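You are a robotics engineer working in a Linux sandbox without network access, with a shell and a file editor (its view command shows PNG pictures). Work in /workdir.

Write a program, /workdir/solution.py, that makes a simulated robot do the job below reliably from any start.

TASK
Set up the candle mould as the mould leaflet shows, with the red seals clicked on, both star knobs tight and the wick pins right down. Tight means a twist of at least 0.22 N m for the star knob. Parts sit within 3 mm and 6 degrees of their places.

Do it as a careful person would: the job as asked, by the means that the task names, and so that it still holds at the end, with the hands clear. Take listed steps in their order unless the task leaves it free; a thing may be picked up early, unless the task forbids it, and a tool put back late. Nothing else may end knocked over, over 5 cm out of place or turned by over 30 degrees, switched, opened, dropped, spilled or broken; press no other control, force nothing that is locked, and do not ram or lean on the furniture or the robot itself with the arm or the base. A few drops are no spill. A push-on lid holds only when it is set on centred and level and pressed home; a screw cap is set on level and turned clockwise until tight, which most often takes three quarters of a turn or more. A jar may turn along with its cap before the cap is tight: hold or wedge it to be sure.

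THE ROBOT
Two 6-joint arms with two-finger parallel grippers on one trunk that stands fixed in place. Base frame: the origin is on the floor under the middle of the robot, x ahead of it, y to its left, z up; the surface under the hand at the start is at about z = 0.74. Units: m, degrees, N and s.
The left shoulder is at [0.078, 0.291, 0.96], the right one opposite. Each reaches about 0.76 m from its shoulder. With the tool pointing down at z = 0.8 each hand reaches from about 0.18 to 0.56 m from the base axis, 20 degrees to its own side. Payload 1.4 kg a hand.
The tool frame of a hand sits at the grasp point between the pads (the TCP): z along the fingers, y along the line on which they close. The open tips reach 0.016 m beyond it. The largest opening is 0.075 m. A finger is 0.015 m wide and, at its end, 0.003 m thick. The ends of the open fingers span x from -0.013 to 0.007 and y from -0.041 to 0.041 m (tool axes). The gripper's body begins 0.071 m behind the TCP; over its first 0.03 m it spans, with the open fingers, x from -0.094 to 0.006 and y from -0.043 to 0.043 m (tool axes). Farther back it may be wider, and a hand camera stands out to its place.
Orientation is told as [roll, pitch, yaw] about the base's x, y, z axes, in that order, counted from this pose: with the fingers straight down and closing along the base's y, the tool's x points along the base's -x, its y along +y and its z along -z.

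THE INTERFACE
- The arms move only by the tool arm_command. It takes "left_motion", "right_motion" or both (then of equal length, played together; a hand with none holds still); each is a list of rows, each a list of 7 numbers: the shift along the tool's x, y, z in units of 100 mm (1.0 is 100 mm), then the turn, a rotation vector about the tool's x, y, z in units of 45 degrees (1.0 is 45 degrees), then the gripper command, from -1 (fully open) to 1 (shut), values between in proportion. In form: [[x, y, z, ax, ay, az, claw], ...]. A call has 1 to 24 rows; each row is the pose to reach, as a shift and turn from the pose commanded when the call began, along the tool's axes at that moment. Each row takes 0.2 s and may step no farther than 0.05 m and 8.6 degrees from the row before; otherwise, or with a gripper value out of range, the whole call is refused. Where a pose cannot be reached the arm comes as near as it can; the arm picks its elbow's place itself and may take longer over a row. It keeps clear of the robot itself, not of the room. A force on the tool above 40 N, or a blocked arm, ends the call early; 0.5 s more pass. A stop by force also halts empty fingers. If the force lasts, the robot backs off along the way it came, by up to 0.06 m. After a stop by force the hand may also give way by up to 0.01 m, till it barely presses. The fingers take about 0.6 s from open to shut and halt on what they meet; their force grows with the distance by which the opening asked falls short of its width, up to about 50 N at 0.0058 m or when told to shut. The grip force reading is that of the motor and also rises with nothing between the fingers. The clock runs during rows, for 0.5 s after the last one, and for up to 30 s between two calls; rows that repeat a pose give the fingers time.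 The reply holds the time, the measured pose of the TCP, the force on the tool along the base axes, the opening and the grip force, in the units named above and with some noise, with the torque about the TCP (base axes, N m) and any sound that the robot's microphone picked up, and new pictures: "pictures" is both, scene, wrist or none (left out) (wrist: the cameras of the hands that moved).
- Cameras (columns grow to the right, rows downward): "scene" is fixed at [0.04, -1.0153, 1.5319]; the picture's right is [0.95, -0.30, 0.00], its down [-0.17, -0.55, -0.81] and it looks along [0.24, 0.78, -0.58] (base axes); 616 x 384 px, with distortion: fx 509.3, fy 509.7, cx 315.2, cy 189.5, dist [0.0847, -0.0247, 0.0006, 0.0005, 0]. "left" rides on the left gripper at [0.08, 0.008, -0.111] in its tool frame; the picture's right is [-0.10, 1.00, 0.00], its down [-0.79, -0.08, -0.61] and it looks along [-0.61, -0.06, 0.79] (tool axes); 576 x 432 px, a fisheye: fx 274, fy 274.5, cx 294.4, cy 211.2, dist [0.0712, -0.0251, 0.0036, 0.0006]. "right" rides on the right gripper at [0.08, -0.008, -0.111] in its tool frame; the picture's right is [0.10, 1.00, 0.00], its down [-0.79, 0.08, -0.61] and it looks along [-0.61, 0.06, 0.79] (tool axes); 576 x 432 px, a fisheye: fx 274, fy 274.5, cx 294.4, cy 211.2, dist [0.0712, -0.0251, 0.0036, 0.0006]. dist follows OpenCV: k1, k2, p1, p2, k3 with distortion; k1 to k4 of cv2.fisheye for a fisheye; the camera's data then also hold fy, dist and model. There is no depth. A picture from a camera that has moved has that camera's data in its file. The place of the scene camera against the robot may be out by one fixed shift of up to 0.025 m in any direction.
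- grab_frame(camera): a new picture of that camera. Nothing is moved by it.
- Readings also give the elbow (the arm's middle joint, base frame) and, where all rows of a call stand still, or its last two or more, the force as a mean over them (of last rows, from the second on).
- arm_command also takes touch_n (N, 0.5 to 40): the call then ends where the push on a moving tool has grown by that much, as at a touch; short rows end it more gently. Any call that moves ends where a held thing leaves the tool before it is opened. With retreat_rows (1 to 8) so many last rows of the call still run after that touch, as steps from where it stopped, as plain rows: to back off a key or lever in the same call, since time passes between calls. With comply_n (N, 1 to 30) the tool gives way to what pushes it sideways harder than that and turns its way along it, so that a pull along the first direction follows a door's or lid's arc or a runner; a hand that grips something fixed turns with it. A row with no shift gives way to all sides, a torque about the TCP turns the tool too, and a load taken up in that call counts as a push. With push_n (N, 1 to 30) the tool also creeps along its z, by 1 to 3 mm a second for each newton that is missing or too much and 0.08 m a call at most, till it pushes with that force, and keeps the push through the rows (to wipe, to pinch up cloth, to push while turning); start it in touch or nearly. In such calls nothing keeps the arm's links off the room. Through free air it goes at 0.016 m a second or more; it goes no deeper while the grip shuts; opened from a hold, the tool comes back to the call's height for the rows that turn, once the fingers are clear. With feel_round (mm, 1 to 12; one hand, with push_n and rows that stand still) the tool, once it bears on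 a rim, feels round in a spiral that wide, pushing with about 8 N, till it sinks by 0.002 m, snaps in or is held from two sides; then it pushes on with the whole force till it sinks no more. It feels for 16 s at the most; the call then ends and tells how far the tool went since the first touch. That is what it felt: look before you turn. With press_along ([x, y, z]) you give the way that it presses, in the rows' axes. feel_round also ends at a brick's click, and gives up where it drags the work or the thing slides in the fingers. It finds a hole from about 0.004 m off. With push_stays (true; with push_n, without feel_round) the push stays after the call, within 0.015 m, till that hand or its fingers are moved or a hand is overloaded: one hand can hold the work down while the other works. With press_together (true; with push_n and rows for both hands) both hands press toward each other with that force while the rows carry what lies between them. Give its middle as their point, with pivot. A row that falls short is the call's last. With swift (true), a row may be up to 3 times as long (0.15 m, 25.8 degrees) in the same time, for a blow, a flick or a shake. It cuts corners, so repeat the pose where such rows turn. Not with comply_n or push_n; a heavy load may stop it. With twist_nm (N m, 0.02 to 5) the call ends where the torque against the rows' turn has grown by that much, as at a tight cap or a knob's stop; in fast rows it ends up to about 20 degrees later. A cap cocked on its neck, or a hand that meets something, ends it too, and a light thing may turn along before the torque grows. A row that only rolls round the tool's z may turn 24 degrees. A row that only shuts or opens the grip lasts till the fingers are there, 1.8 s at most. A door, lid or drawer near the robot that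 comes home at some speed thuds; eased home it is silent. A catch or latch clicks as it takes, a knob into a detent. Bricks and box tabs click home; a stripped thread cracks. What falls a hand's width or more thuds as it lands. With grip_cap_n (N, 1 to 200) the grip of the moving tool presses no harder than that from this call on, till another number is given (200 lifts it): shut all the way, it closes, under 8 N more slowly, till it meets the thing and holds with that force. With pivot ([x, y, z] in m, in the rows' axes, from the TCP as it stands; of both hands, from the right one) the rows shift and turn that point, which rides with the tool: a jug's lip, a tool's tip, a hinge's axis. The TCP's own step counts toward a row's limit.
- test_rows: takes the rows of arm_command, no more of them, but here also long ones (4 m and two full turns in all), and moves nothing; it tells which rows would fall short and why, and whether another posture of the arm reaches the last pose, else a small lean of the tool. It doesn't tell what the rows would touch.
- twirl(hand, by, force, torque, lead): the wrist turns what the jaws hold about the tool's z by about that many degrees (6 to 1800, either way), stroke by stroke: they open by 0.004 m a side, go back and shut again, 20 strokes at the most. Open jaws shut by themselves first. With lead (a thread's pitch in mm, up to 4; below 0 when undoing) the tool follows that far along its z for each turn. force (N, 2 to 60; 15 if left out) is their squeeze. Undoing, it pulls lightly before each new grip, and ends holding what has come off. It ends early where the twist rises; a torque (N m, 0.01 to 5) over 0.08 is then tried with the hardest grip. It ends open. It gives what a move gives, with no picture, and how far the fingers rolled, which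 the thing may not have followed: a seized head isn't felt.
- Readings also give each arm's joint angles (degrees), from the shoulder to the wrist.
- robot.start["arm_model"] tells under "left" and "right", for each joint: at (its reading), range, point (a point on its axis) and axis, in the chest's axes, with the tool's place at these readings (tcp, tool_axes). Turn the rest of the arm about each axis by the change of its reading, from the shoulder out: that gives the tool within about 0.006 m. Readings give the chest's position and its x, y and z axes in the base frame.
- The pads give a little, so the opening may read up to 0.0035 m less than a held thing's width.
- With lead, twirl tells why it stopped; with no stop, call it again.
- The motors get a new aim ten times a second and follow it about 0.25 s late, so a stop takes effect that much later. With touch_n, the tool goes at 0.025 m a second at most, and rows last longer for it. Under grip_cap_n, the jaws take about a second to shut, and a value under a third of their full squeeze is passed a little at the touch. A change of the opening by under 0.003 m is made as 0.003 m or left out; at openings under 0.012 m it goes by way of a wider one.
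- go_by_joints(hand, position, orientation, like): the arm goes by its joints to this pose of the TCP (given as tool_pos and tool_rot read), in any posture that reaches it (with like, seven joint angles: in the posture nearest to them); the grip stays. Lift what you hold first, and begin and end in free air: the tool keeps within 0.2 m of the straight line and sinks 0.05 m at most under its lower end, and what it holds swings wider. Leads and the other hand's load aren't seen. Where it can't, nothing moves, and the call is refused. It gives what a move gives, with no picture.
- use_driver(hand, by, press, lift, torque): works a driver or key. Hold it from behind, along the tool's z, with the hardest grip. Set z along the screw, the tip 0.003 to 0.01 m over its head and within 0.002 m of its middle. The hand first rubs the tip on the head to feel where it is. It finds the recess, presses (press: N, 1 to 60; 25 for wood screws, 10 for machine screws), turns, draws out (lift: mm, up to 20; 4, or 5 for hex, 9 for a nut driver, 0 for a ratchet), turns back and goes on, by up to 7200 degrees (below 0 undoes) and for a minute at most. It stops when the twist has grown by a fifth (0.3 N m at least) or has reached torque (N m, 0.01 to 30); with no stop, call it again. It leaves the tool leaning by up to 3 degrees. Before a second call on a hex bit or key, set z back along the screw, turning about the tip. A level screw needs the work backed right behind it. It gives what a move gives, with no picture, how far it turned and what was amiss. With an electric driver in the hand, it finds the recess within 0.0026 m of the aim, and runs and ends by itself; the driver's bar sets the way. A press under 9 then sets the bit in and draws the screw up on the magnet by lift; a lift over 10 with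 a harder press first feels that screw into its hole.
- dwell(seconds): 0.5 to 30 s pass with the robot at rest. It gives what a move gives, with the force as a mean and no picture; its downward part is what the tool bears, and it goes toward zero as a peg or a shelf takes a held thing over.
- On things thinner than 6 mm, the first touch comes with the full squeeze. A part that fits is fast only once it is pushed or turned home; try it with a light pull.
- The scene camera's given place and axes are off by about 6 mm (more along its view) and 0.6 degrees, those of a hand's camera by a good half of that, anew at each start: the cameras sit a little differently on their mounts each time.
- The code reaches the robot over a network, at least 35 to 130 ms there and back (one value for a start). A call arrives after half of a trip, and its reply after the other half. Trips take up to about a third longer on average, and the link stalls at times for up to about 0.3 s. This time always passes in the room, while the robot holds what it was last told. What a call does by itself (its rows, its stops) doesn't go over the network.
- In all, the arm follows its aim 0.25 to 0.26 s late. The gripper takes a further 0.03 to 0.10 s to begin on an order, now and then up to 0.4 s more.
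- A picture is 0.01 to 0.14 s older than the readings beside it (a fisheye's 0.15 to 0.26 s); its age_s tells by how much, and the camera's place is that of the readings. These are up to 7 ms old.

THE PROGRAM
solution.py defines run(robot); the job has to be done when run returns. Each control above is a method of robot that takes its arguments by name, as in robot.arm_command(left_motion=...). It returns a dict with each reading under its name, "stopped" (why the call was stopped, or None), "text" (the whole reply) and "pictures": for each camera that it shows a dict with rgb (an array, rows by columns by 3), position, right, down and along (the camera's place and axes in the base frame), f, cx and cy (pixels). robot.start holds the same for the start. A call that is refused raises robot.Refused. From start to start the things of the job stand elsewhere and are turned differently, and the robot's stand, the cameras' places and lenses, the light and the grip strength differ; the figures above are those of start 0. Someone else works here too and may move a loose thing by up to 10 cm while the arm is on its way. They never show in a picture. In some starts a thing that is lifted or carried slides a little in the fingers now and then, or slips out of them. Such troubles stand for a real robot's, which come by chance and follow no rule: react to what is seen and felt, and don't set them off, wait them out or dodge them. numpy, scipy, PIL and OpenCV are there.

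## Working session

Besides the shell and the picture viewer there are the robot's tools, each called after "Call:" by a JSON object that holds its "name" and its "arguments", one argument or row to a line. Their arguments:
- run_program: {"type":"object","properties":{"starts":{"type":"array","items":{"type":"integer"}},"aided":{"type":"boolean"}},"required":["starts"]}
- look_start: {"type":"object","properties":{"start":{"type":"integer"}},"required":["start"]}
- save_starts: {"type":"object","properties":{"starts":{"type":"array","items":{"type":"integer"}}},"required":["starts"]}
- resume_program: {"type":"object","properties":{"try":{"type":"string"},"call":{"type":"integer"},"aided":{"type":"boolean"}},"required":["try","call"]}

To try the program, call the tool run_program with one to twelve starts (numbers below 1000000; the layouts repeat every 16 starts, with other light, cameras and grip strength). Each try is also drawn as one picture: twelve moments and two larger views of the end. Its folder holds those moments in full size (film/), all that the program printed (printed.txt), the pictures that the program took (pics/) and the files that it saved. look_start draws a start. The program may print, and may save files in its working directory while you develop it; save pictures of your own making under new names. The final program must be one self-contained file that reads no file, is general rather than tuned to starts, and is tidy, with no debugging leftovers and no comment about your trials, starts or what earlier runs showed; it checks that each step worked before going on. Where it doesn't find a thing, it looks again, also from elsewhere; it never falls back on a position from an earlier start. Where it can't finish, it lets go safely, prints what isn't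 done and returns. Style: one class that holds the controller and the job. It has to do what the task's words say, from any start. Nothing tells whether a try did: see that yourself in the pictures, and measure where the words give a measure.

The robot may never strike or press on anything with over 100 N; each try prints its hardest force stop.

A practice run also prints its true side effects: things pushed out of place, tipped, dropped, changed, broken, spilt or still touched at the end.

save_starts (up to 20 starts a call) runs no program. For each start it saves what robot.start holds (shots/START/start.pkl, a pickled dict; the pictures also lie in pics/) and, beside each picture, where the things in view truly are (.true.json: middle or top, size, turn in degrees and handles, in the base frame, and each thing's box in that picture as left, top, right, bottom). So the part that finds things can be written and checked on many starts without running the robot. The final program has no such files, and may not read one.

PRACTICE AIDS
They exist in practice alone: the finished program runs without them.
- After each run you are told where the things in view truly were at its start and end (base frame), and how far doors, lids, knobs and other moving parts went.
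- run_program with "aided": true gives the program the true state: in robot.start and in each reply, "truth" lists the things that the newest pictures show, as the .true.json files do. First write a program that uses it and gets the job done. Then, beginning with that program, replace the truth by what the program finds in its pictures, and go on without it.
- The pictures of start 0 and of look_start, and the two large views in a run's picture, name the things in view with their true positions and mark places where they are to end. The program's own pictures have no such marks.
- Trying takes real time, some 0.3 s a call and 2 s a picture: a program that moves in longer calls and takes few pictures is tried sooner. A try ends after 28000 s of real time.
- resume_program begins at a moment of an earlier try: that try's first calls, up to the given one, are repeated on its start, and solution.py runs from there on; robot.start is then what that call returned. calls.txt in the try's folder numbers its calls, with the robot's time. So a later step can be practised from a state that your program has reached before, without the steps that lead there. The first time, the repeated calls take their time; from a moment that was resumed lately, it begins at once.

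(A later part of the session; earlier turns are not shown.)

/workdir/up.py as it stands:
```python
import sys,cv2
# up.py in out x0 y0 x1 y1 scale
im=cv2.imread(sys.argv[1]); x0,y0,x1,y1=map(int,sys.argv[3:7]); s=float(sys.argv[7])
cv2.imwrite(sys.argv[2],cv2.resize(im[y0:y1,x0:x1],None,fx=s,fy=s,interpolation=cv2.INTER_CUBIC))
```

View /workdir/v/a.png

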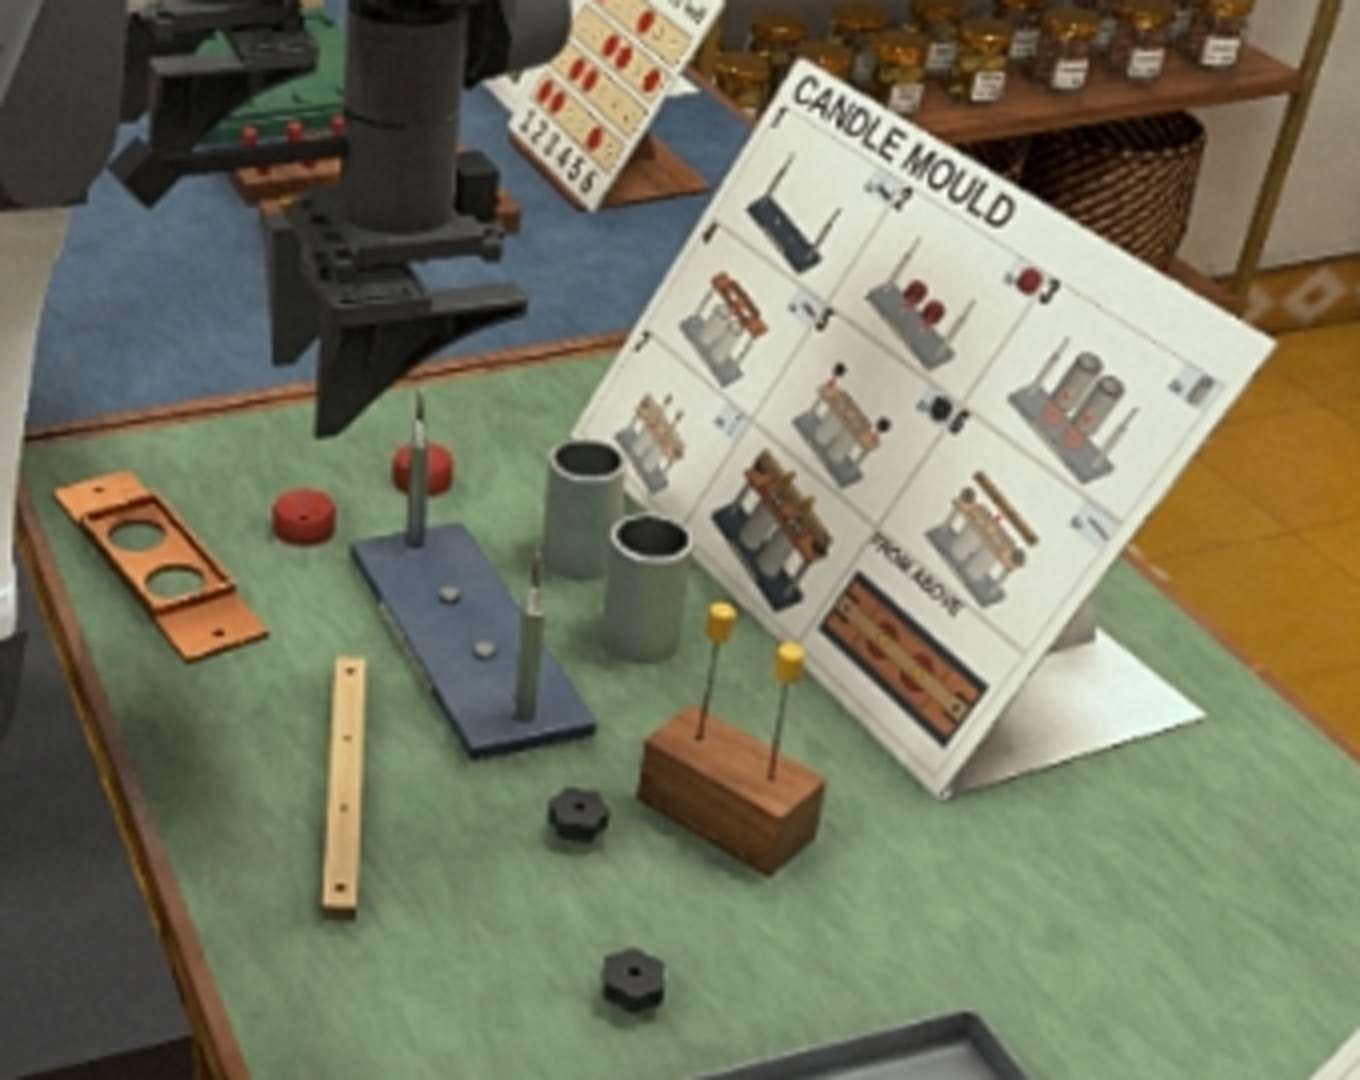

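```bash
cd /workdir; python3 - <<'E'
import cv2,numpy as np
for c in ['scene','right','left']:
  for h in range(2):
    ims=[cv2.imread(f'shots/{s}/pics/000_{c}.png') for s in range(h*8,h*8+8)]
    print([i.shape for i in ims])
    ims=[cv2.resize(i,(616,400)) for i in ims]+[np.zeros((400,616,3),np.uint8)]
    cv2.imwrite(f'v/m_{c}{h}.png',np.vstack([np.hstack(ims[r*3:r*3+3]) for r in range(3)]))
E
```

```text
[(384, 616, 3), (384, 616, 3), (384, 616, 3), (384, 616, 3), (384, 616, 3), (384, 616, 3), (384, 616, 3), (384, 616, 3)]
[(384, 616, 3), (384, 616, 3), (384, 616, 3), (384, 616, 3), (384, 616, 3), (384, 616, 3), (384, 616, 3), (384, 616, 3)]
[(432, 576, 3), (432, 576, 3), (432, 576, 3), (432, 576, 3), (432, 576, 3), (432, 576, 3), (432, 576, 3), (432, 576, 3)]
[(432, 576, 3), (432, 576, 3), (432, 576, 3), (432, 576, 3), (432, 576, 3), (432, 576, 3), (432, 576, 3), (432, 576, 3)]
[(432, 576, 3), (432, 576, 3), (432, 576, 3), (432, 576, 3), (432, 576, 3), (432, 576, 3), (432, 576, 3), (432, 576, 3)]
[(432, 576, 3), (432, 576, 3), (432, 576, 3), (432, 576, 3), (432, 576, 3), (432, 576, 3), (432, 576, 3), (432, 576, 3)]
```

View /workdir/v/m_scene0.png

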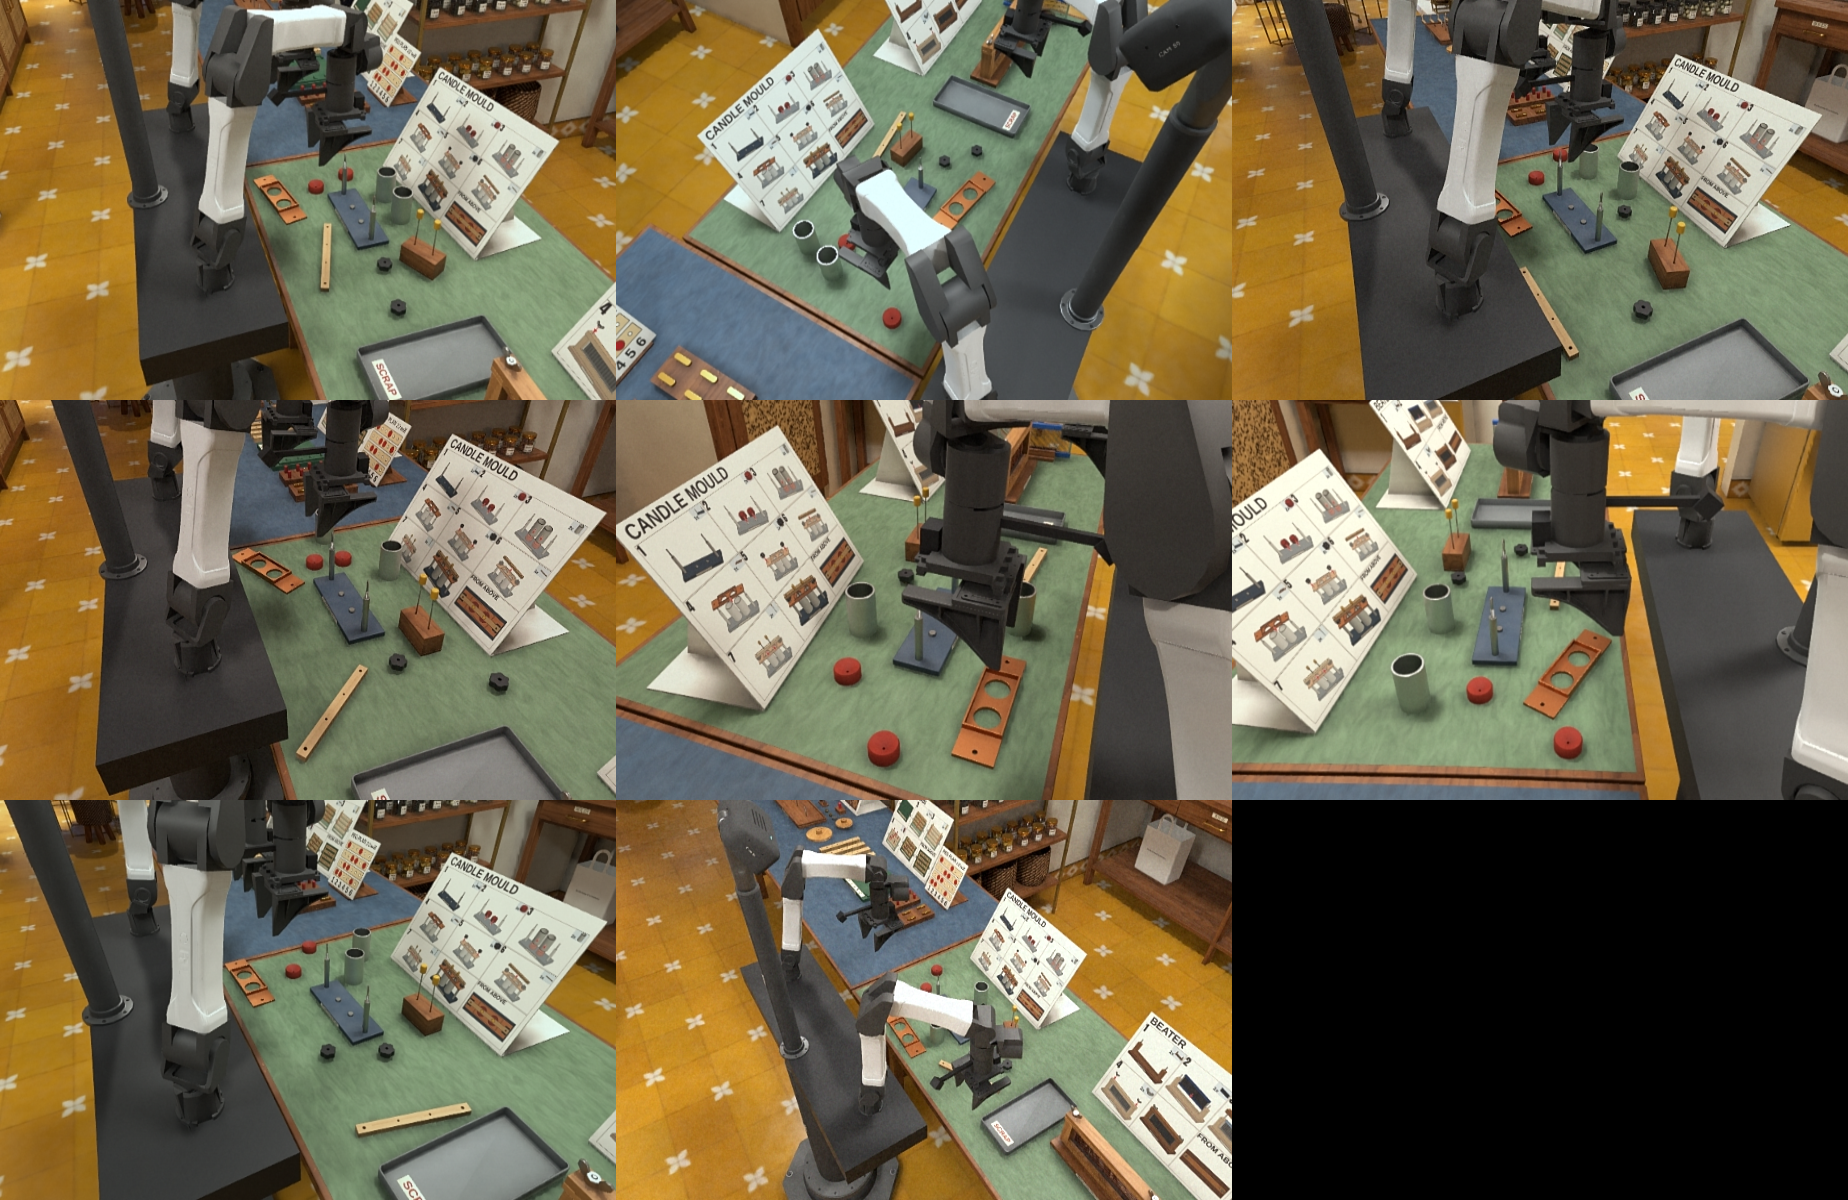

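View /workdir/v/m_right1.png

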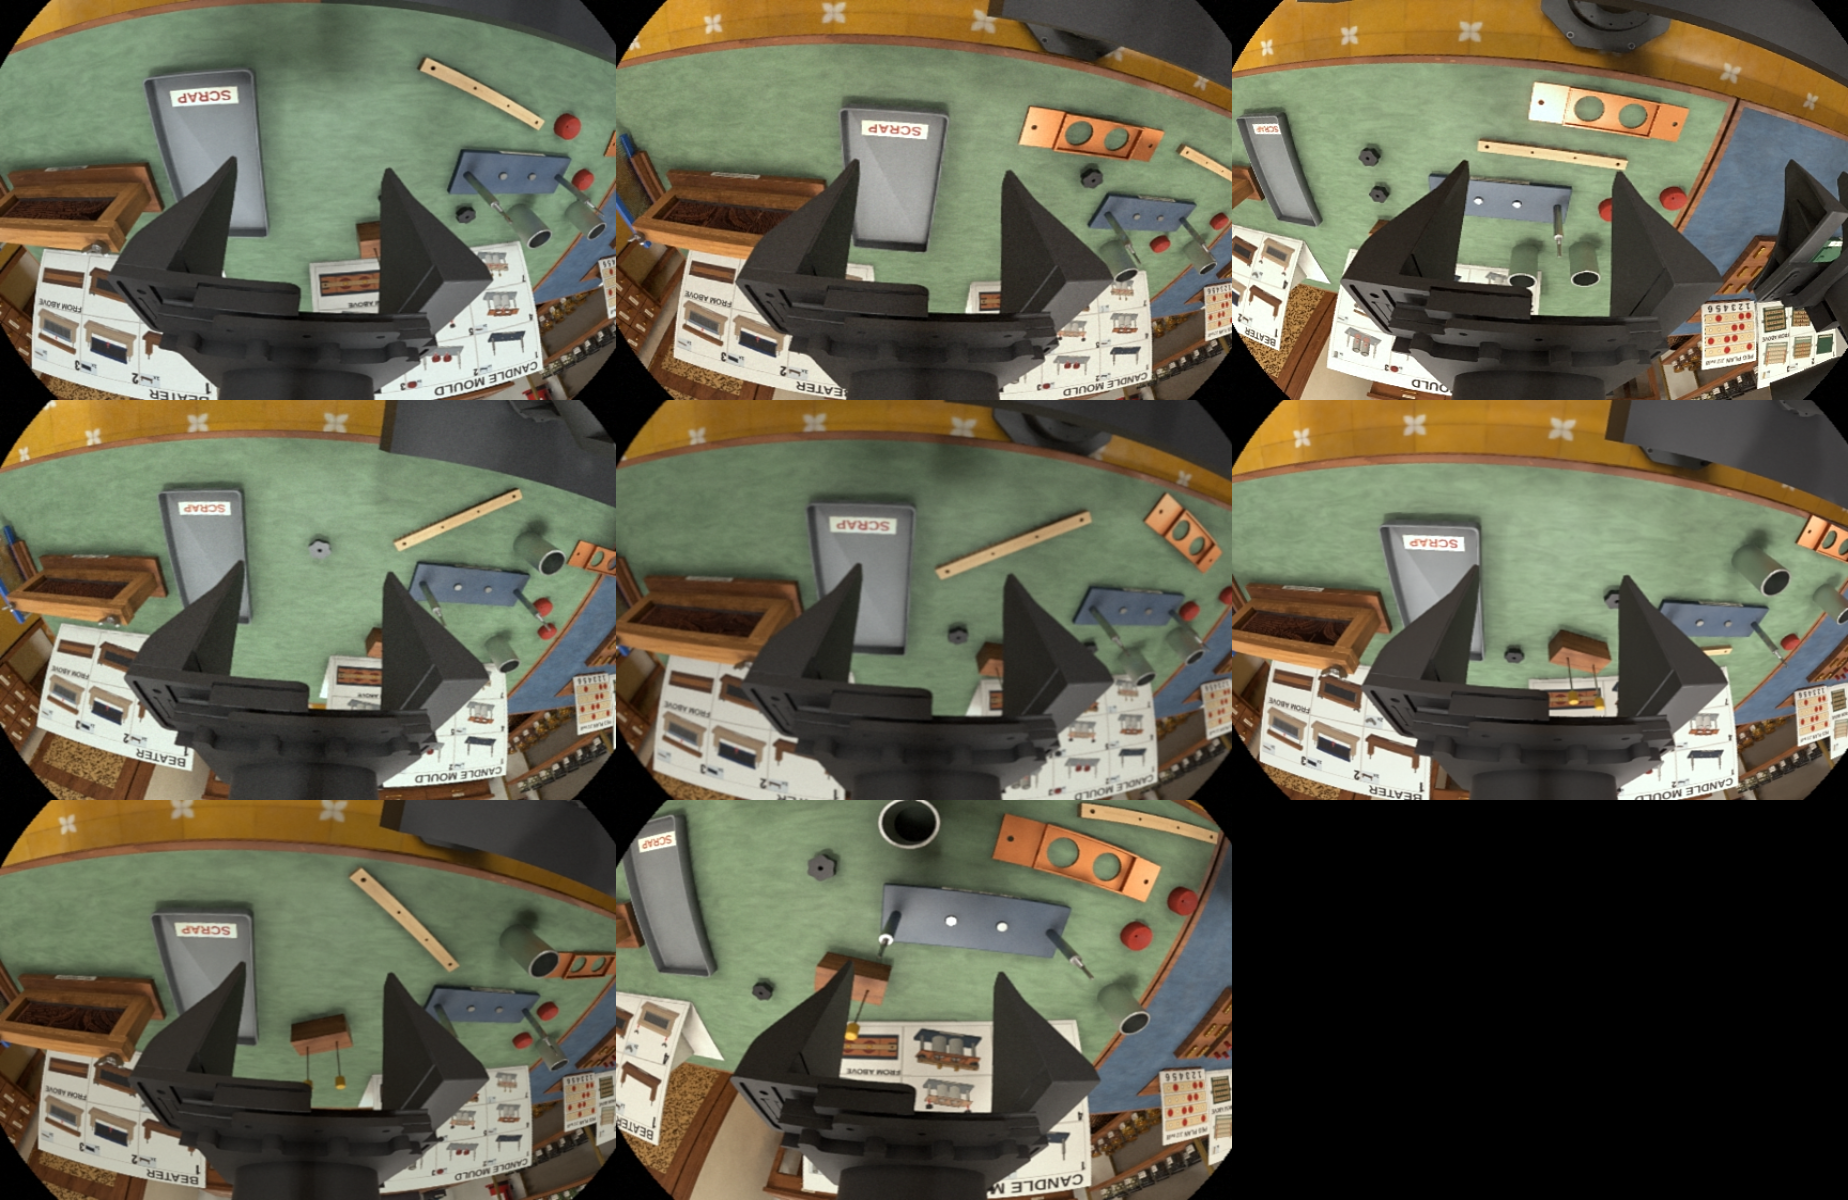

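```bash
cd /workdir; python3 - <<'E'
import pickle,numpy as np
np.set_printoptions(precision=4,suppress=True,linewidth=200)
for s in range(16):
    S=pickle.load(open(f'shots/{s}/start.pkl','rb'))
    p=S['pictures']
    print(s,S['left_tool_pos'],S['left_tool_rot'],S['right_tool_pos'],S['right_tool_rot'],S['chest position'],p['left']['f'],p['left']['cx'],p['left']['cy'],p['left']['dist'],p['right']['f'],p['right']['cx'])
E
```

```text
0 [0.295, 0.1554, 1.0079] [-0.4, 0.0, -0.2] [0.3038, -0.1394, 0.9978] [0.5, -0.2, 0.2] [0.0, -0.0, 0.96] 274.0 294.4 211.2 [ 0.0712 -0.0251  0.0036  0.0006] 274.0 294.4
1 [0.3017, 0.1465, 0.9632] [0.1, -0.4, -0.2] [0.2733, -0.4432, 1.0207] [-0.5, -0.1, -0.3] [-0.0002, -0.0002, 0.96] 274.0 294.4 211.2 [ 0.0712 -0.0251  0.0036  0.0006] 274.0 294.4
2 [0.3388, 0.2029, 0.963] [-0.4, -0.1, -0.2] [0.3169, -0.1074, 0.9632] [0.6, -0.2, 0.1] [-0.0001, -0.0002, 0.9601] 274.0 294.4 211.2 [ 0.0712 -0.0251  0.0036  0.0006] 274.0 294.4
3 [0.2967, 0.1534, 0.985] [-0.6, -0.3, -0.3] [0.3122, -0.1193, 0.9632] [0.4, -0.1, 0.3] [-0.0001, 0.0003, 0.9601] 274.0 294.4 211.2 [ 0.0712 -0.0251  0.0036  0.0006] 274.0 294.4
4 [0.2738, 0.0177, 0.9631] [0.0, -0.4, -0.2] [0.2028, -0.5167, 0.9626] [-0.4, 0.2, -0.4] [0.0001, -0.0002, 0.96] 274.0 294.4 211.2 [ 0.0712 -0.0251  0.0036  0.0006] 274.0 294.4
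5 [0.2554, 0.1, 1.0086] [0.0, -0.3, -0.2] [0.2419, -0.4853, 0.963] [-0.4, 0.3, -0.3] [0.0001, -0.0001, 0.96] 274.0 294.4 211.2 [ 0.0712 -0.0251  0.0036  0.0006] 274.0 294.4
6 [0.3074, 0.2497, 0.9627] [0.1, -0.4, -0.3] [0.2664, -0.0611, 1.0091] [0.3, 0.0, 0.2] [0.0001, 0.0, 0.96] 274.0 294.4 211.2 [ 0.0712 -0.0251  0.0036  0.0006] 274.0 294.4
7 [0.3015, 0.1425, 1.0098] [-0.5, 0.0, -0.2] [0.2604, -0.4632, 0.9647] [0.1, -0.4, -0.3] [0.0001, 0.0001, 0.9599] 274.0 294.4 211.2 [ 0.0712 -0.0251  0.0036  0.0006] 274.0 294.4
8 [0.2926, 0.1604, 1.0232] [-0.4, 0.0, -0.2] [0.266, -0.4538, 0.9615] [-0.3, 0.4, -0.2] [0.0001, -0.0001, 0.9601] 274.0 294.4 211.2 [ 0.0712 -0.0251  0.0036  0.0006] 274.0 294.4
9 [0.3019, 0.1418, 0.9631] [-0.2, 0.1, -0.2] [0.257, -0.4673, 0.9621] [-0.5, 0.0, -0.3] [-0.0001, -0.0001, 0.96] 274.0 294.4 211.2 [ 0.0712 -0.0251  0.0036  0.0006] 274.0 294.4
10 [0.2681, 0.0523, 0.9633] [-0.5, 0.0, -0.2] [0.2883, -0.1686, 1.0064] [0.5, -0.1, 0.2] [0.0001, -0.0001, 0.9601] 274.0 294.4 211.2 [ 0.0712 -0.0251  0.0036  0.0006] 274.0 294.4
11 [0.2712, 0.038, 0.963] [0.0, -0.3, -0.3] [0.2312, -0.4924, 1.0253] [-0.5, -0.1, -0.3] [0.0001, -0.0, 0.9598] 274.0 294.4 211.2 [ 0.0712 -0.0251  0.0036  0.0006] 274.0 294.4
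12 [0.3256, 0.2228, 1.0298] [-0.4, -0.2, -0.2] [0.2768, -0.4426, 0.9618] [-0.4, 0.3, -0.2] [0.0, -0.0001, 0.9598] 274.0 294.4 211.2 [ 0.0712 -0.0251  0.0036  0.0006] 274.0 294.4
13 [0.2691, 0.0532, 0.9629] [0.0, -0.4, -0.3] [0.2395, -0.4839, 0.9615] [-0.4, 0.1, -0.3] [0.0001, -0.0, 0.96] 274.0 294.4 211.2 [ 0.0712 -0.0251  0.0036  0.0006] 274.0 294.4
14 [0.2568, 0.0911, 1.0182] [-0.4, 0.1, -0.3] [0.2415, -0.4822, 0.9624] [-0.5, 0.1, -0.3] [0.0, 0.0001, 0.9599] 274.0 294.4 211.2 [ 0.0712 -0.0251  0.0036  0.0006] 274.0 294.4
15 [0.3007, 0.1477, 0.9625] [0.2, -0.3, -0.3] [0.3526, -0.1786, 0.9631] [0.4, -0.2, 0.3] [0.0002, -0.0002, 0.96] 274.0 294.4 211.2 [ 0.0712 -0.0251  0.0036  0.0006] 274.0 294.4
```

Call:
{"name": "look_start", "arguments": {
  "start": 4
}}

```text
clock: 0.0
left_tool_pos: [0.2738, 0.0177, 0.9631]
left_tool_rot: [0.0, -0.4, -0.2]
left_wrist_force: [-1.2, -1.2, 0.0]
left_ft_torque: [0.0, 0.0, 0.01]
left_gripper_width: 0.075
left_finger_force: 0.1
left_joint angles: [47.7, 24.3, 0.0, 78.7, 76.6, 90.3, 47.5]
left_elbow: [0.147, 0.2049, 1.201]
right_tool_pos: [0.2028, -0.5167, 0.9626]
right_tool_rot: [-0.4, 0.2, -0.4]
right_wrist_force: [-0.5, -0.4, 1.3]
right_ft_torque: [0.01, 0.02, 0.01]
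right_gripper_width: 0.075
right_finger_force: 0.1
right_joint angles: [-49.0, 3.1, 0.0, 105.4, 71.3, 90.4, -48.7]
right_elbow: [0.083, -0.3261, 1.224]
chest position: [0.0001, -0.0002, 0.96]
chest axes: [[1.0, 0.0, 0.0], [0.0, 1.0, 0.0], [0.0, 0.0, 1.0]]
pictures: runs/002_start4/pics/000_scene.png, runs/002_start4/pics/000_right.png, runs/002_start4/pics/000_left.png
```

View /workdir/runs/002_start4/pics/000_scene.png

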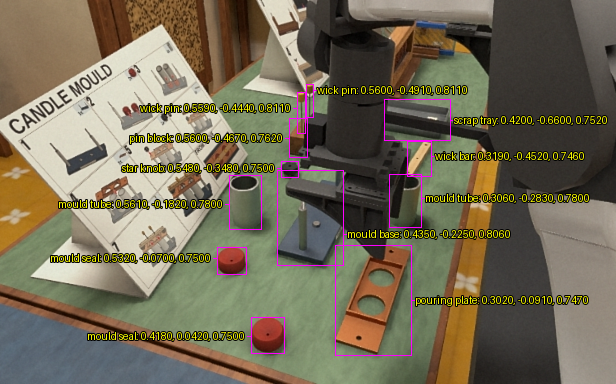

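```bash
cd /workdir; python3 up.py shots/4/pics/000_scene.png v/a.png 0 20 260 300 5
```

```text
(no output)
```

View /workdir/v/a.png

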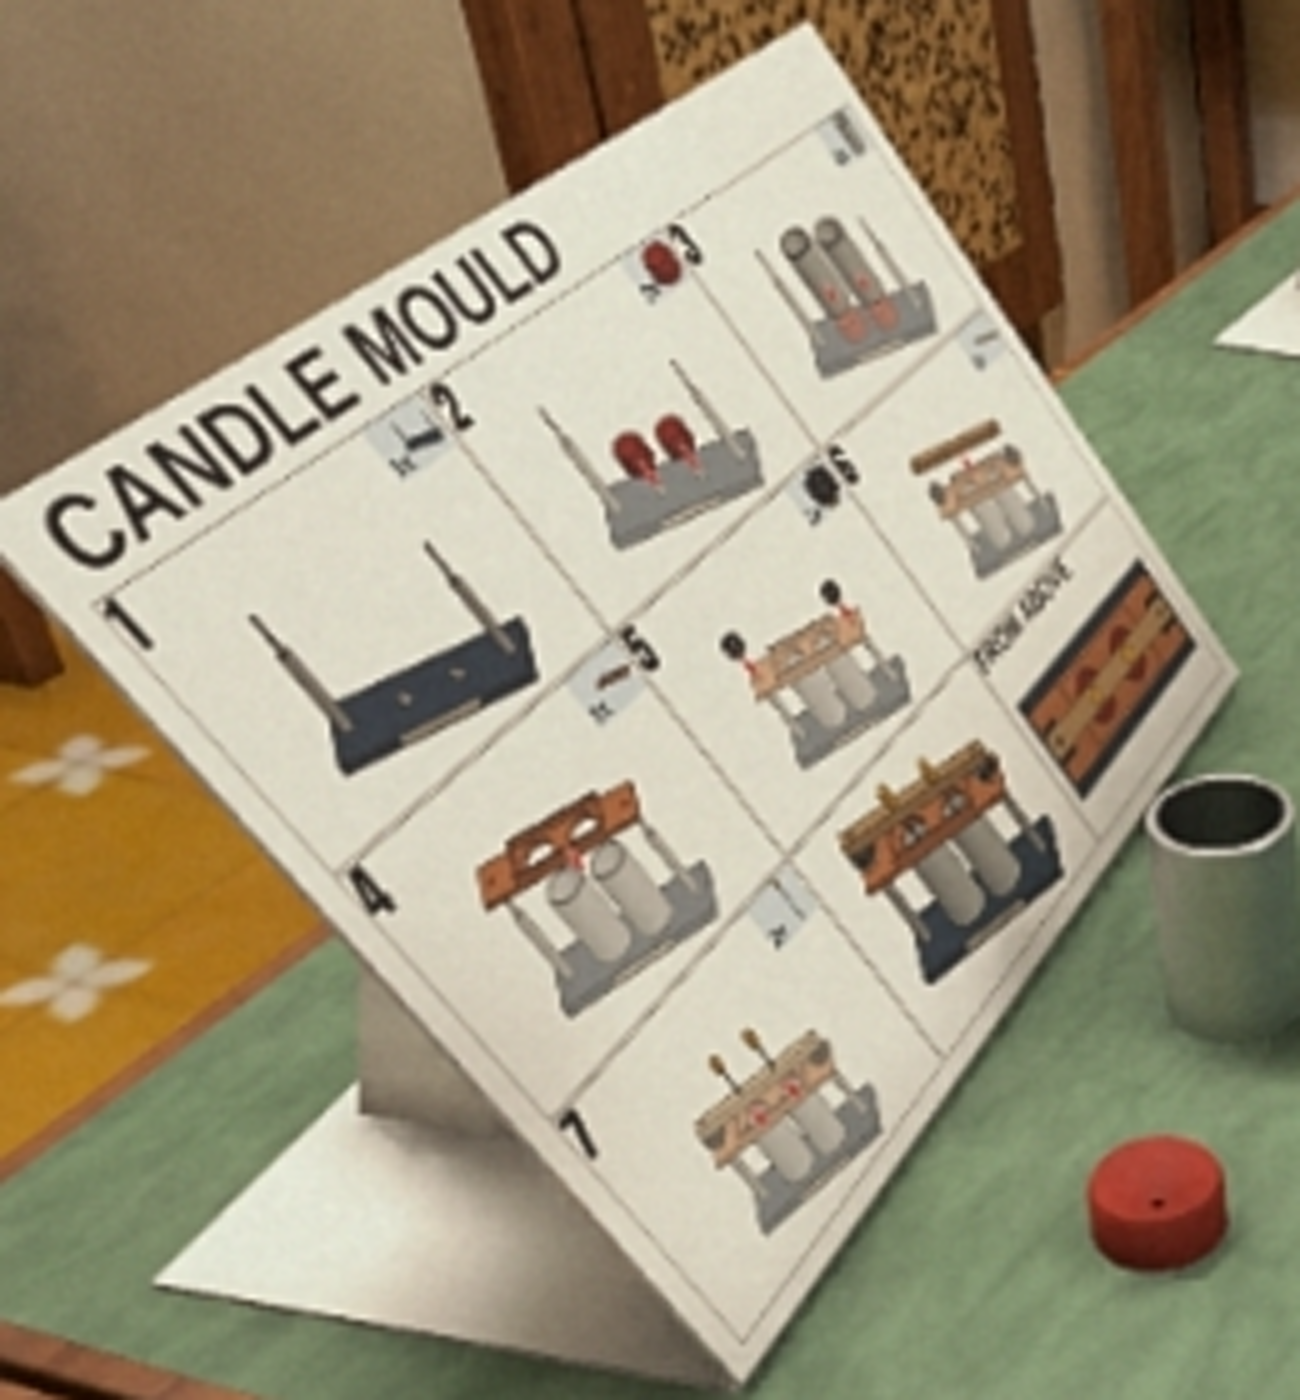

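```bash
cd /workdir; mkdir -p dev; cat > dev/kin0.py <<'E'
import pickle,numpy as np
from scipy.spatial.transform import Rotation as Rot
np.set_printoptions(precision=4,suppress=True,linewidth=200)
S=pickle.load(open('shots/0/start.pkl','rb'))
for side in ['left','right']:
    m=S['arm_model'][side]
    idx=[0,1,3,4,5,6]
    at=np.radians(np.array(m['at'])[idx]); P=np.array(m['point'])[idx]; A=np.array(m['axis'])[idx]; A/=np.linalg.norm(A,axis=1)[:,None]
    def fk(q):
        R=np.eye(3);t=np.zeros(3);pts=[];ax=[]
        for i in range(6):
            pts.append(R@P[i]+t);ax.append(R@A[i])
            Ri=Rot.from_rotvec(A[i]*(q[i]-at[i])).as_matrix()
            t=t+R@(P[i]-Ri@P[i]);R=R@Ri
        return R@np.array(m['tcp'])+t, R@np.array(m['tool_axes']).T,np.array(pts),np.array(ax)
    p,R,pts,ax=fk(np.radians([0,0,90,90,90,0]))
    print(side,p,R,pts,ax,sep='\n')
    for s in range(1,6):
        S2=pickle.load(open(f'shots/{s}/start.pkl','rb'))
        p,R,_,_=fk(np.radians(np.array(S2[side+'_joint angles'])[idx]))
        print(p+[0,0,.96]-S2[side+'_tool_pos'], Rot.from_matrix(R@np.diag([-1,1,-1])).as_euler('xyz',degrees=True),S2[side+'_tool_rot'])
E
python3 dev/kin0.py
```

```text
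left
[0.281  0.3    0.0837]
[[-1.     -0.      0.    ]
 [ 0.0001  1.     -0.0001]
 [ 0.     -0.0001 -1.    ]]
[[ 0.06    0.3    -0.0409]
 [ 0.08    0.2999 -0.    ]
 [ 0.08    0.3     0.264 ]
 [ 0.325   0.2999  0.324 ]
 [ 0.3645  0.3     0.25  ]
 [ 0.325   0.3     0.2147]]
[[ 0.      0.     -1.    ]
 [ 0.0001  1.      0.    ]
 [ 0.0001  1.     -0.    ]
 [ 0.0001  1.     -0.    ]
 [ 1.     -0.0001  0.    ]
 [-0.      0.0001  1.    ]]
[ 0.0002 -0.0003  0.    ] [-0.016  -0.4451 -0.2007] [0.1, -0.4, -0.2]
[-0.0001 -0.0001 -0.0002] [-0.4436 -0.0777 -0.2019] [-0.4, -0.1, -0.2]
[ 0.     -0.0003 -0.0003] [-0.6761 -0.2155 -0.3024] [-0.6, -0.3, -0.3]
[0.0003 0.0001 0.0002] [-0.095  -0.4885 -0.2   ] [0.0, -0.4, -0.2]
[-0.0004  0.0004 -0.0002] [ 0.0867 -0.2023 -0.2014] [0.0, -0.3, -0.2]
right
[ 0.281  -0.2999  0.0836]
[[-1.     -0.0001 -0.0002]
 [-0.0001  1.     -0.    ]
 [ 0.0002 -0.     -1.    ]]
[[ 0.06   -0.3    -0.0409]
 [ 0.08   -0.3     0.    ]
 [ 0.08   -0.2999  0.264 ]
 [ 0.3251 -0.2999  0.324 ]
 [ 0.3645 -0.3     0.2499]
 [ 0.325  -0.3     0.2147]]
[[ 0.      0.      1.    ]
 [-0.      1.      0.    ]
 [-0.      1.     -0.    ]
 [-0.      1.     -0.    ]
 [-1.     -0.      0.0002]
 [-0.0002 -0.     -1.    ]]
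[-0.      0.0001 -0.0002] [-0.4914 -0.0604 -0.2971] [-0.5, -0.1, -0.3]
[-0.      0.0004  0.0001] [ 0.6517 -0.2836  0.1041] [0.6, -0.2, 0.1]
[-0.0002  0.0001  0.    ] [ 0.4044 -0.0938  0.304 ] [0.4, -0.1, 0.3]
[ 0.0003  0.     -0.0001] [-0.4074  0.1783 -0.2977] [-0.4, 0.2, -0.4]
[-0.0001  0.0003 -0.0003] [-0.3845  0.3241 -0.2974] [-0.4, 0.3, -0.3]
```

```bash
cd /workdir; cat > dev/xlib.py <<'E'
import pickle, time
import numpy as np, cv2
from scipy.spatial.transform import Rotation as Rot
np.set_printoptions(precision=4,suppress=True,linewidth=200)
DOWN=np.diag([-1.,1.,-1.])
def pose(p,R):
    T=np.eye(4);T[:3,:3]=R;T[:3,3]=p;return T
def inv(T):
    return pose(-T[:3,:3].T@T[:3,3],T[:3,:3].T)
def rv(v): return Rot.from_rotvec(v).as_matrix()
def vr(R): return Rot.from_matrix(R).as_rotvec()
def rpy(r): return Rot.from_euler('xyz',r,degrees=True).as_matrix()@DOWN
def to_rpy(R): return Rot.from_matrix(R@DOWN).as_euler('xyz',degrees=True)
def ori(yaw,tilt=0,roll=0):
    return Rot.from_euler('ZYX',[yaw,-tilt,roll],degrees=True).as_matrix()@DOWN
LOG=[]
class X:
    def __init__(s,robot):
        s.r=robot;s.last=robot.start
        s.cmd={h:s.read(h) for h in('left','right')}
        s.grip={'left':-1,'right':-1}
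        LOG.append(('start',{},robot.start))
    def read(s,h): return pose(s.last[h+'_tool_pos'],rpy(s.last[h+'_tool_rot']))
    def call(s,name,**k):
        o=getattr(s.r,name)(**k)
        LOG.append((name,k,o))
        if 'left_tool_pos' in o: s.last=o
        return o
    def show(s,h,tag=''):
        T=s.read(h);d=inv(s.cmd[h])@T
        print(tag,h,'t',s.last['clock'],'pos',T[:3,3],'err mm',np.round((T[:3,3]-s.cmd[h][:3,3])*1e3,1),'rot',np.round(np.degrees(vr(T[:3,:3]@s.cmd[h][:3,:3].T)),1),'F',s.last[h+'_wrist_force'],s.last[h+'_ft_torque'],'w',s.last[h+'_gripper_width'],s.last[h+'_finger_force'],s.last['stopped'])
    def rows(s,h,T,step=.04,ang=7,hold=0):
        d=inv(s.cmd[h])@T;w=vr(d[:3,:3])
        n=max(1,int(np.ceil(max(np.linalg.norm(d[:3,3])/step,np.degrees(np.linalg.norm(w))/ang))))
        r=[[*(d[:3,3]*i/n*10),*(np.degrees(w)*i/n/45),s.grip[h]] for i in range(1,n+1)]
        return [[float(x) for x in q] for q in r+[r[-1]]*hold]
    def move(s,h,T,step=.04,ang=7,hold=0,**k):
        o=s.call('arm_command',**{h+'_motion':s.rows(h,T,step,ang,hold)},**k)
        s.cmd[h]=T.copy();return o
    def joints(s,h,T):
        o=s.call('go_by_joints',hand=h,position=[float(x) for x in T[:3,3]],orientation=[float(x) for x in to_rpy(T[:3,:3])])
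        s.cmd[h]=T.copy();return o
    def pic(s,h):
        return s.call('grab_frame',camera=h)
def save():
    pickle.dump(LOG,open('log.pkl','wb'))
E
cat > dev/e1.py <<'E'
def run(robot):
    x=X(robot)
    try:
        h='right'
        o=x.joints('left',pose([.25,.3,.98],ori(0,10)));print(o['text']);x.show('left')
        o=x.joints(h,pose([.33,-.075,.95],ori(0,0)));x.show(h)
        o=x.pic(h);print(o['text'],o.keys())
        for p,R in [([.40,-.075,.92],ori(0,0)),([.435,-.075,.92],ori(0,20)),([.435,-.075,.90],ori(0,40)),([.40,-.075,.87],ori(0,40)),([.36,-.075,.83],ori(0,30)),([.435,-.075,.82],ori(0,20)),([.435,-.075,.92],ori(0,20)),
                    ([.435,-.165,.92],ori(0,20)),([.435,-.165,.90],ori(30,30)),([.435,-.13,.92],ori(60,10)),([.435,-.13,.92],ori(90,0)),([.435,-.2,.92],ori(90,20)),
                    ([.43,-.255,.90],ori(0,10)),([.41,-.376,.83],ori(0,0)),([.41,-.376,.78],ori(0,0)),([.41,-.376,.78],ori(0,35)),([.48,-.27,.90],ori(0,35)),([.34,-.18,.86],ori(-20,0)),([.32,-.18,.80],ori(-20,0))]:
            try:
                o=x.move(h,pose(p,R),hold=2,pictures='wrist');x.show(h)
            except robot.Refused as e: print('refused',e)
        print(o['text'])
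        # small steps
        T=pose([.36,-.2,.86],ori(0,10));x.move(h,T,hold=2);x.show(h)
        for ax in range(3):
            for sg in (1,-1):
                for i in range(6):
                    T=T.copy();T[ax,3]+=sg*.001;x.move(h,T);x.show(h,f'ax{ax} {sg}')
        x.move(h,pose([.33,-.1,.95],ori(0,0)),hold=2);x.show(h)
        h='left'
        for p,R in [([.29,.066,.88],ori(10,0)),([.27,.066,.80],ori(10,0)),([.29,.066,.80],ori(10,35)),([.377,.076,.84],ori(0,0)),([.377,.076,.785],ori(0,0)),([.377,.076,.785],ori(0,35)),([.45,.076,.92],ori(0,20)),([.52,0,.87],ori(-30,30)),([.33,.1,.95],ori(-90,60)),([.33,.05,1.05],ori(-90,80))]:
            try:
                o=x.move(h,pose(p,R),hold=2,pictures='wrist');x.show(h)
            except robot.Refused as e: print('refused',e)
        x.pic('scene');x.pic('right')
    finally: save()
E
cat dev/xlib.py dev/e1.py > solution.py
```

```text
(no output)
```

Call:
{"name": "run_program", "arguments": {
  "starts": [0],
  "aided": true
}}

```text
start 0: the program ran to its end; ended at 86 s after 72 calls; force stops 1, the hardest at 60 N; side effects: none; picture: runs/003_start0/film.png
truly, at the start (base frame, m): mould tube middle [0.54, -0.013, 0.78], turned -60.0 degrees; wick pin middle [0.506, -0.248, 0.811], turned -63.0 degrees; mould tube middle [0.541, -0.106, 0.78], turned -84.0 degrees; wick pin middle [0.525, -0.29, 0.811], turned -63.0 degrees; pouring plate middle [0.27, 0.066, 0.747], turned -79.0 degrees; wick bar middle [0.319, -0.181, 0.746], turned -111.0 degrees; mould seal middle [0.475, 0.108, 0.75], turned 161.0 degrees; star knob middle [0.431, -0.255, 0.75], turned -90.0 degrees; mould seal middle [0.377, 0.076, 0.75], turned 3.0 degrees; star knob middle [0.407, -0.376,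 0.75], turned -54.0 degrees; mould base middle [0.435, -0.075, 0.806], turned -90.0 degrees; pin block middle [0.515, -0.269, 0.762], turned -63.0 degrees; mould leaflet middle [0.711, -0.075, 0.873], turned -84.0 degrees; brass link middle [0.513, 0.463, 0.76], turned -90.0 degrees
truly, at the end (base frame, m): mould tube middle [0.54, -0.013, 0.78], turned -60.0 degrees; wick pin middle [0.506, -0.248, 0.811], turned -63.0 degrees; mould tube middle [0.541, -0.106, 0.78], turned -84.0 degrees; wick pin middle [0.525, -0.29, 0.811], turned -63.0 degrees; pouring plate middle [0.27, 0.066, 0.747], turned -79.0 degrees; wick bar middle [0.319, -0.181, 0.746], turned -111.0 degrees; mould seal middle [0.475, 0.108, 0.75], turned 161.0 degrees; star knob middle [0.431, -0.255, 0.75], turned -90.0 degrees; mould seal middle [0.377, 0.076, 0.75], turned 3.0 degrees; star knob middle [0.407, -0.376, 0.75], turned -54.0 degrees; mould base middle [0.435, -0.075, 0.806], turned -90.0 degrees; pin block middle [0.515, -0.269, 0.762], turned -63.0 degrees; mould leaflet middle [0.711, -0.075, 0.873], turned -84.0 degrees
2 -1 right t 61.3 pos [ 0.3692 -0.1968  0.8889] err mm [ 9.2  3.2 23.9] rot [ 0.7 -2.  -0.2] F [-0.2, 0.4, 0.2] [-0.03, -0.01, -0.02] w 0.0749 0.1 None
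ax2 -1 right t 62.1 pos [ 0.3687 -0.197   0.888 ] err mm [ 8.7  3.  24. ] rot [ 0.7 -1.9 -0.2] F [0.6, 1.2, 0.8] [0.03, -0.02, 0.01] w 0.0749 0.0 None
ax2 -1 right t 62.8 pos [ 0.3677 -0.1973  0.8864] err mm [ 7.7  2.7 23.4] rot [ 0.6 -1.7 -0.2] F [0.4, -0.5, 0.1] [-0.02, -0.02, -0.03] w 0.0749 0.1 None
ax2 -1 right t 63.6 pos [ 0.3677 -0.1971  0.8862] err mm [ 7.7  2.9 24.2] rot [ 0.6 -1.7 -0.2] F [0.4, 0.3, 0.5] [0.02, 0.01, 0.01] w 0.0749 0.0 None
ax2 -1 right t 64.4 pos [ 0.3674 -0.1978  0.8852] err mm [ 7.4  2.2 24.2] rot [ 0.6 -1.7 -0.2] F [-0.8, -0.3, 0.7] [0.01, 0.01, -0.03] w 0.0749 0.0 None
ax2 -1 right t 65.1 pos [ 0.3675 -0.1975  0.8839] err mm [ 7.5  2.5 23.9] rot [ 0.6 -1.7 -0.2] F [-0.3, 0.1, 0.9] [-0.03, 0.01, 0.0] w 0.0749 0.1 None
 right t 66.9 pos [ 0.3366 -0.0995  0.9711] err mm [ 6.6  0.5 21.1] rot [ 0.4 -2.2  0.4] F [-0.9, -0.4, -0.6] [0.01, -0.01, 0.03] w 0.0749 0.0 None
 left t 69.3 pos [0.2908 0.0687 0.8797] err mm [ 0.8  2.7 -0.3] rot [ 0.3 -0.1 -0.2] F [-0.9, 0.4, 0.5] [0.01, -0.01, -0.01] w 0.0749 0.2 None
 left t 70.8 pos [0.2705 0.0686 0.8005] err mm [0.5 2.6 0.5] rot [ 0.1 -0.2 -0.2] F [-0.1, 0.2, 1.4] [0.03, -0.01, 0.03] w 0.0749 0.2 None
 left t 72.2 pos [0.2825 0.0671 0.8001] err mm [-7.5  1.1  0.1] rot [-1.5 11.  -0.2] F [0.8, -1.5, -0.2] [-0.05, 0.0, -0.02] w 0.0749 0.1 None
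 left t 74.4 pos [0.3794 0.0779 0.8257] err mm [  2.4   1.9 -14.3] rot [-1.4 10.   0.4] F [-1.4, 0.8, -0.1] [-0.01, -0.01, 0.0] w 0.0749 0.1 None
 left t 75.7 pos [0.3704 0.0743 0.7875] err mm [-6.6 -1.7  2.5] rot [-3.4 10.4  0.4] F [2.0, 9.0, 24.2] [-1.77, -1.41, 0.62] w 0.0742 0.0 None
 left t 77.7 pos [0.3666 0.0753 0.7699] err mm [-10.4  -0.7 -15.1] rot [-1.8 10.8  0.4] F [1.9, -0.9, -1.8] [-0.01, 0.01, 0.02] w 0.0749 0.0 None
 left t 79.5 pos [0.4633 0.0776 0.8902] err mm [ 13.3   1.6 -29.8] rot [-1.7  9.9  0.5] F [-2.9, 0.8, -0.3] [0.05, -0.02, 0.02] w 0.0749 0.2 None
 left t 81.5 pos [0.5229 0.0052 0.832 ] err mm [  2.9   5.2 -38. ] rot [-1.8 10.5  0.6] F [-3.4, 2.4, 1.0] [0.04, 0.03, 0.03] w 0.0749 0.1 None
 left t 84.4 pos [0.3495 0.1088 0.9383] err mm [ 19.5   8.8 -11.7] rot [-1.3 10.5  0.5] F [0.7, -0.1, -0.5] [0.05, -0.02, -0.01] w 0.0749 0.0 None
 left t 86.0 pos [0.3705 0.0579 1.0413] err mm [40.5  7.9 -8.7] rot [-1.6 10.4  0.6] F [-0.9, -0.3, -1.4] [-0.01, 0.03, 0.02] w 0.0749 0.0 None
```

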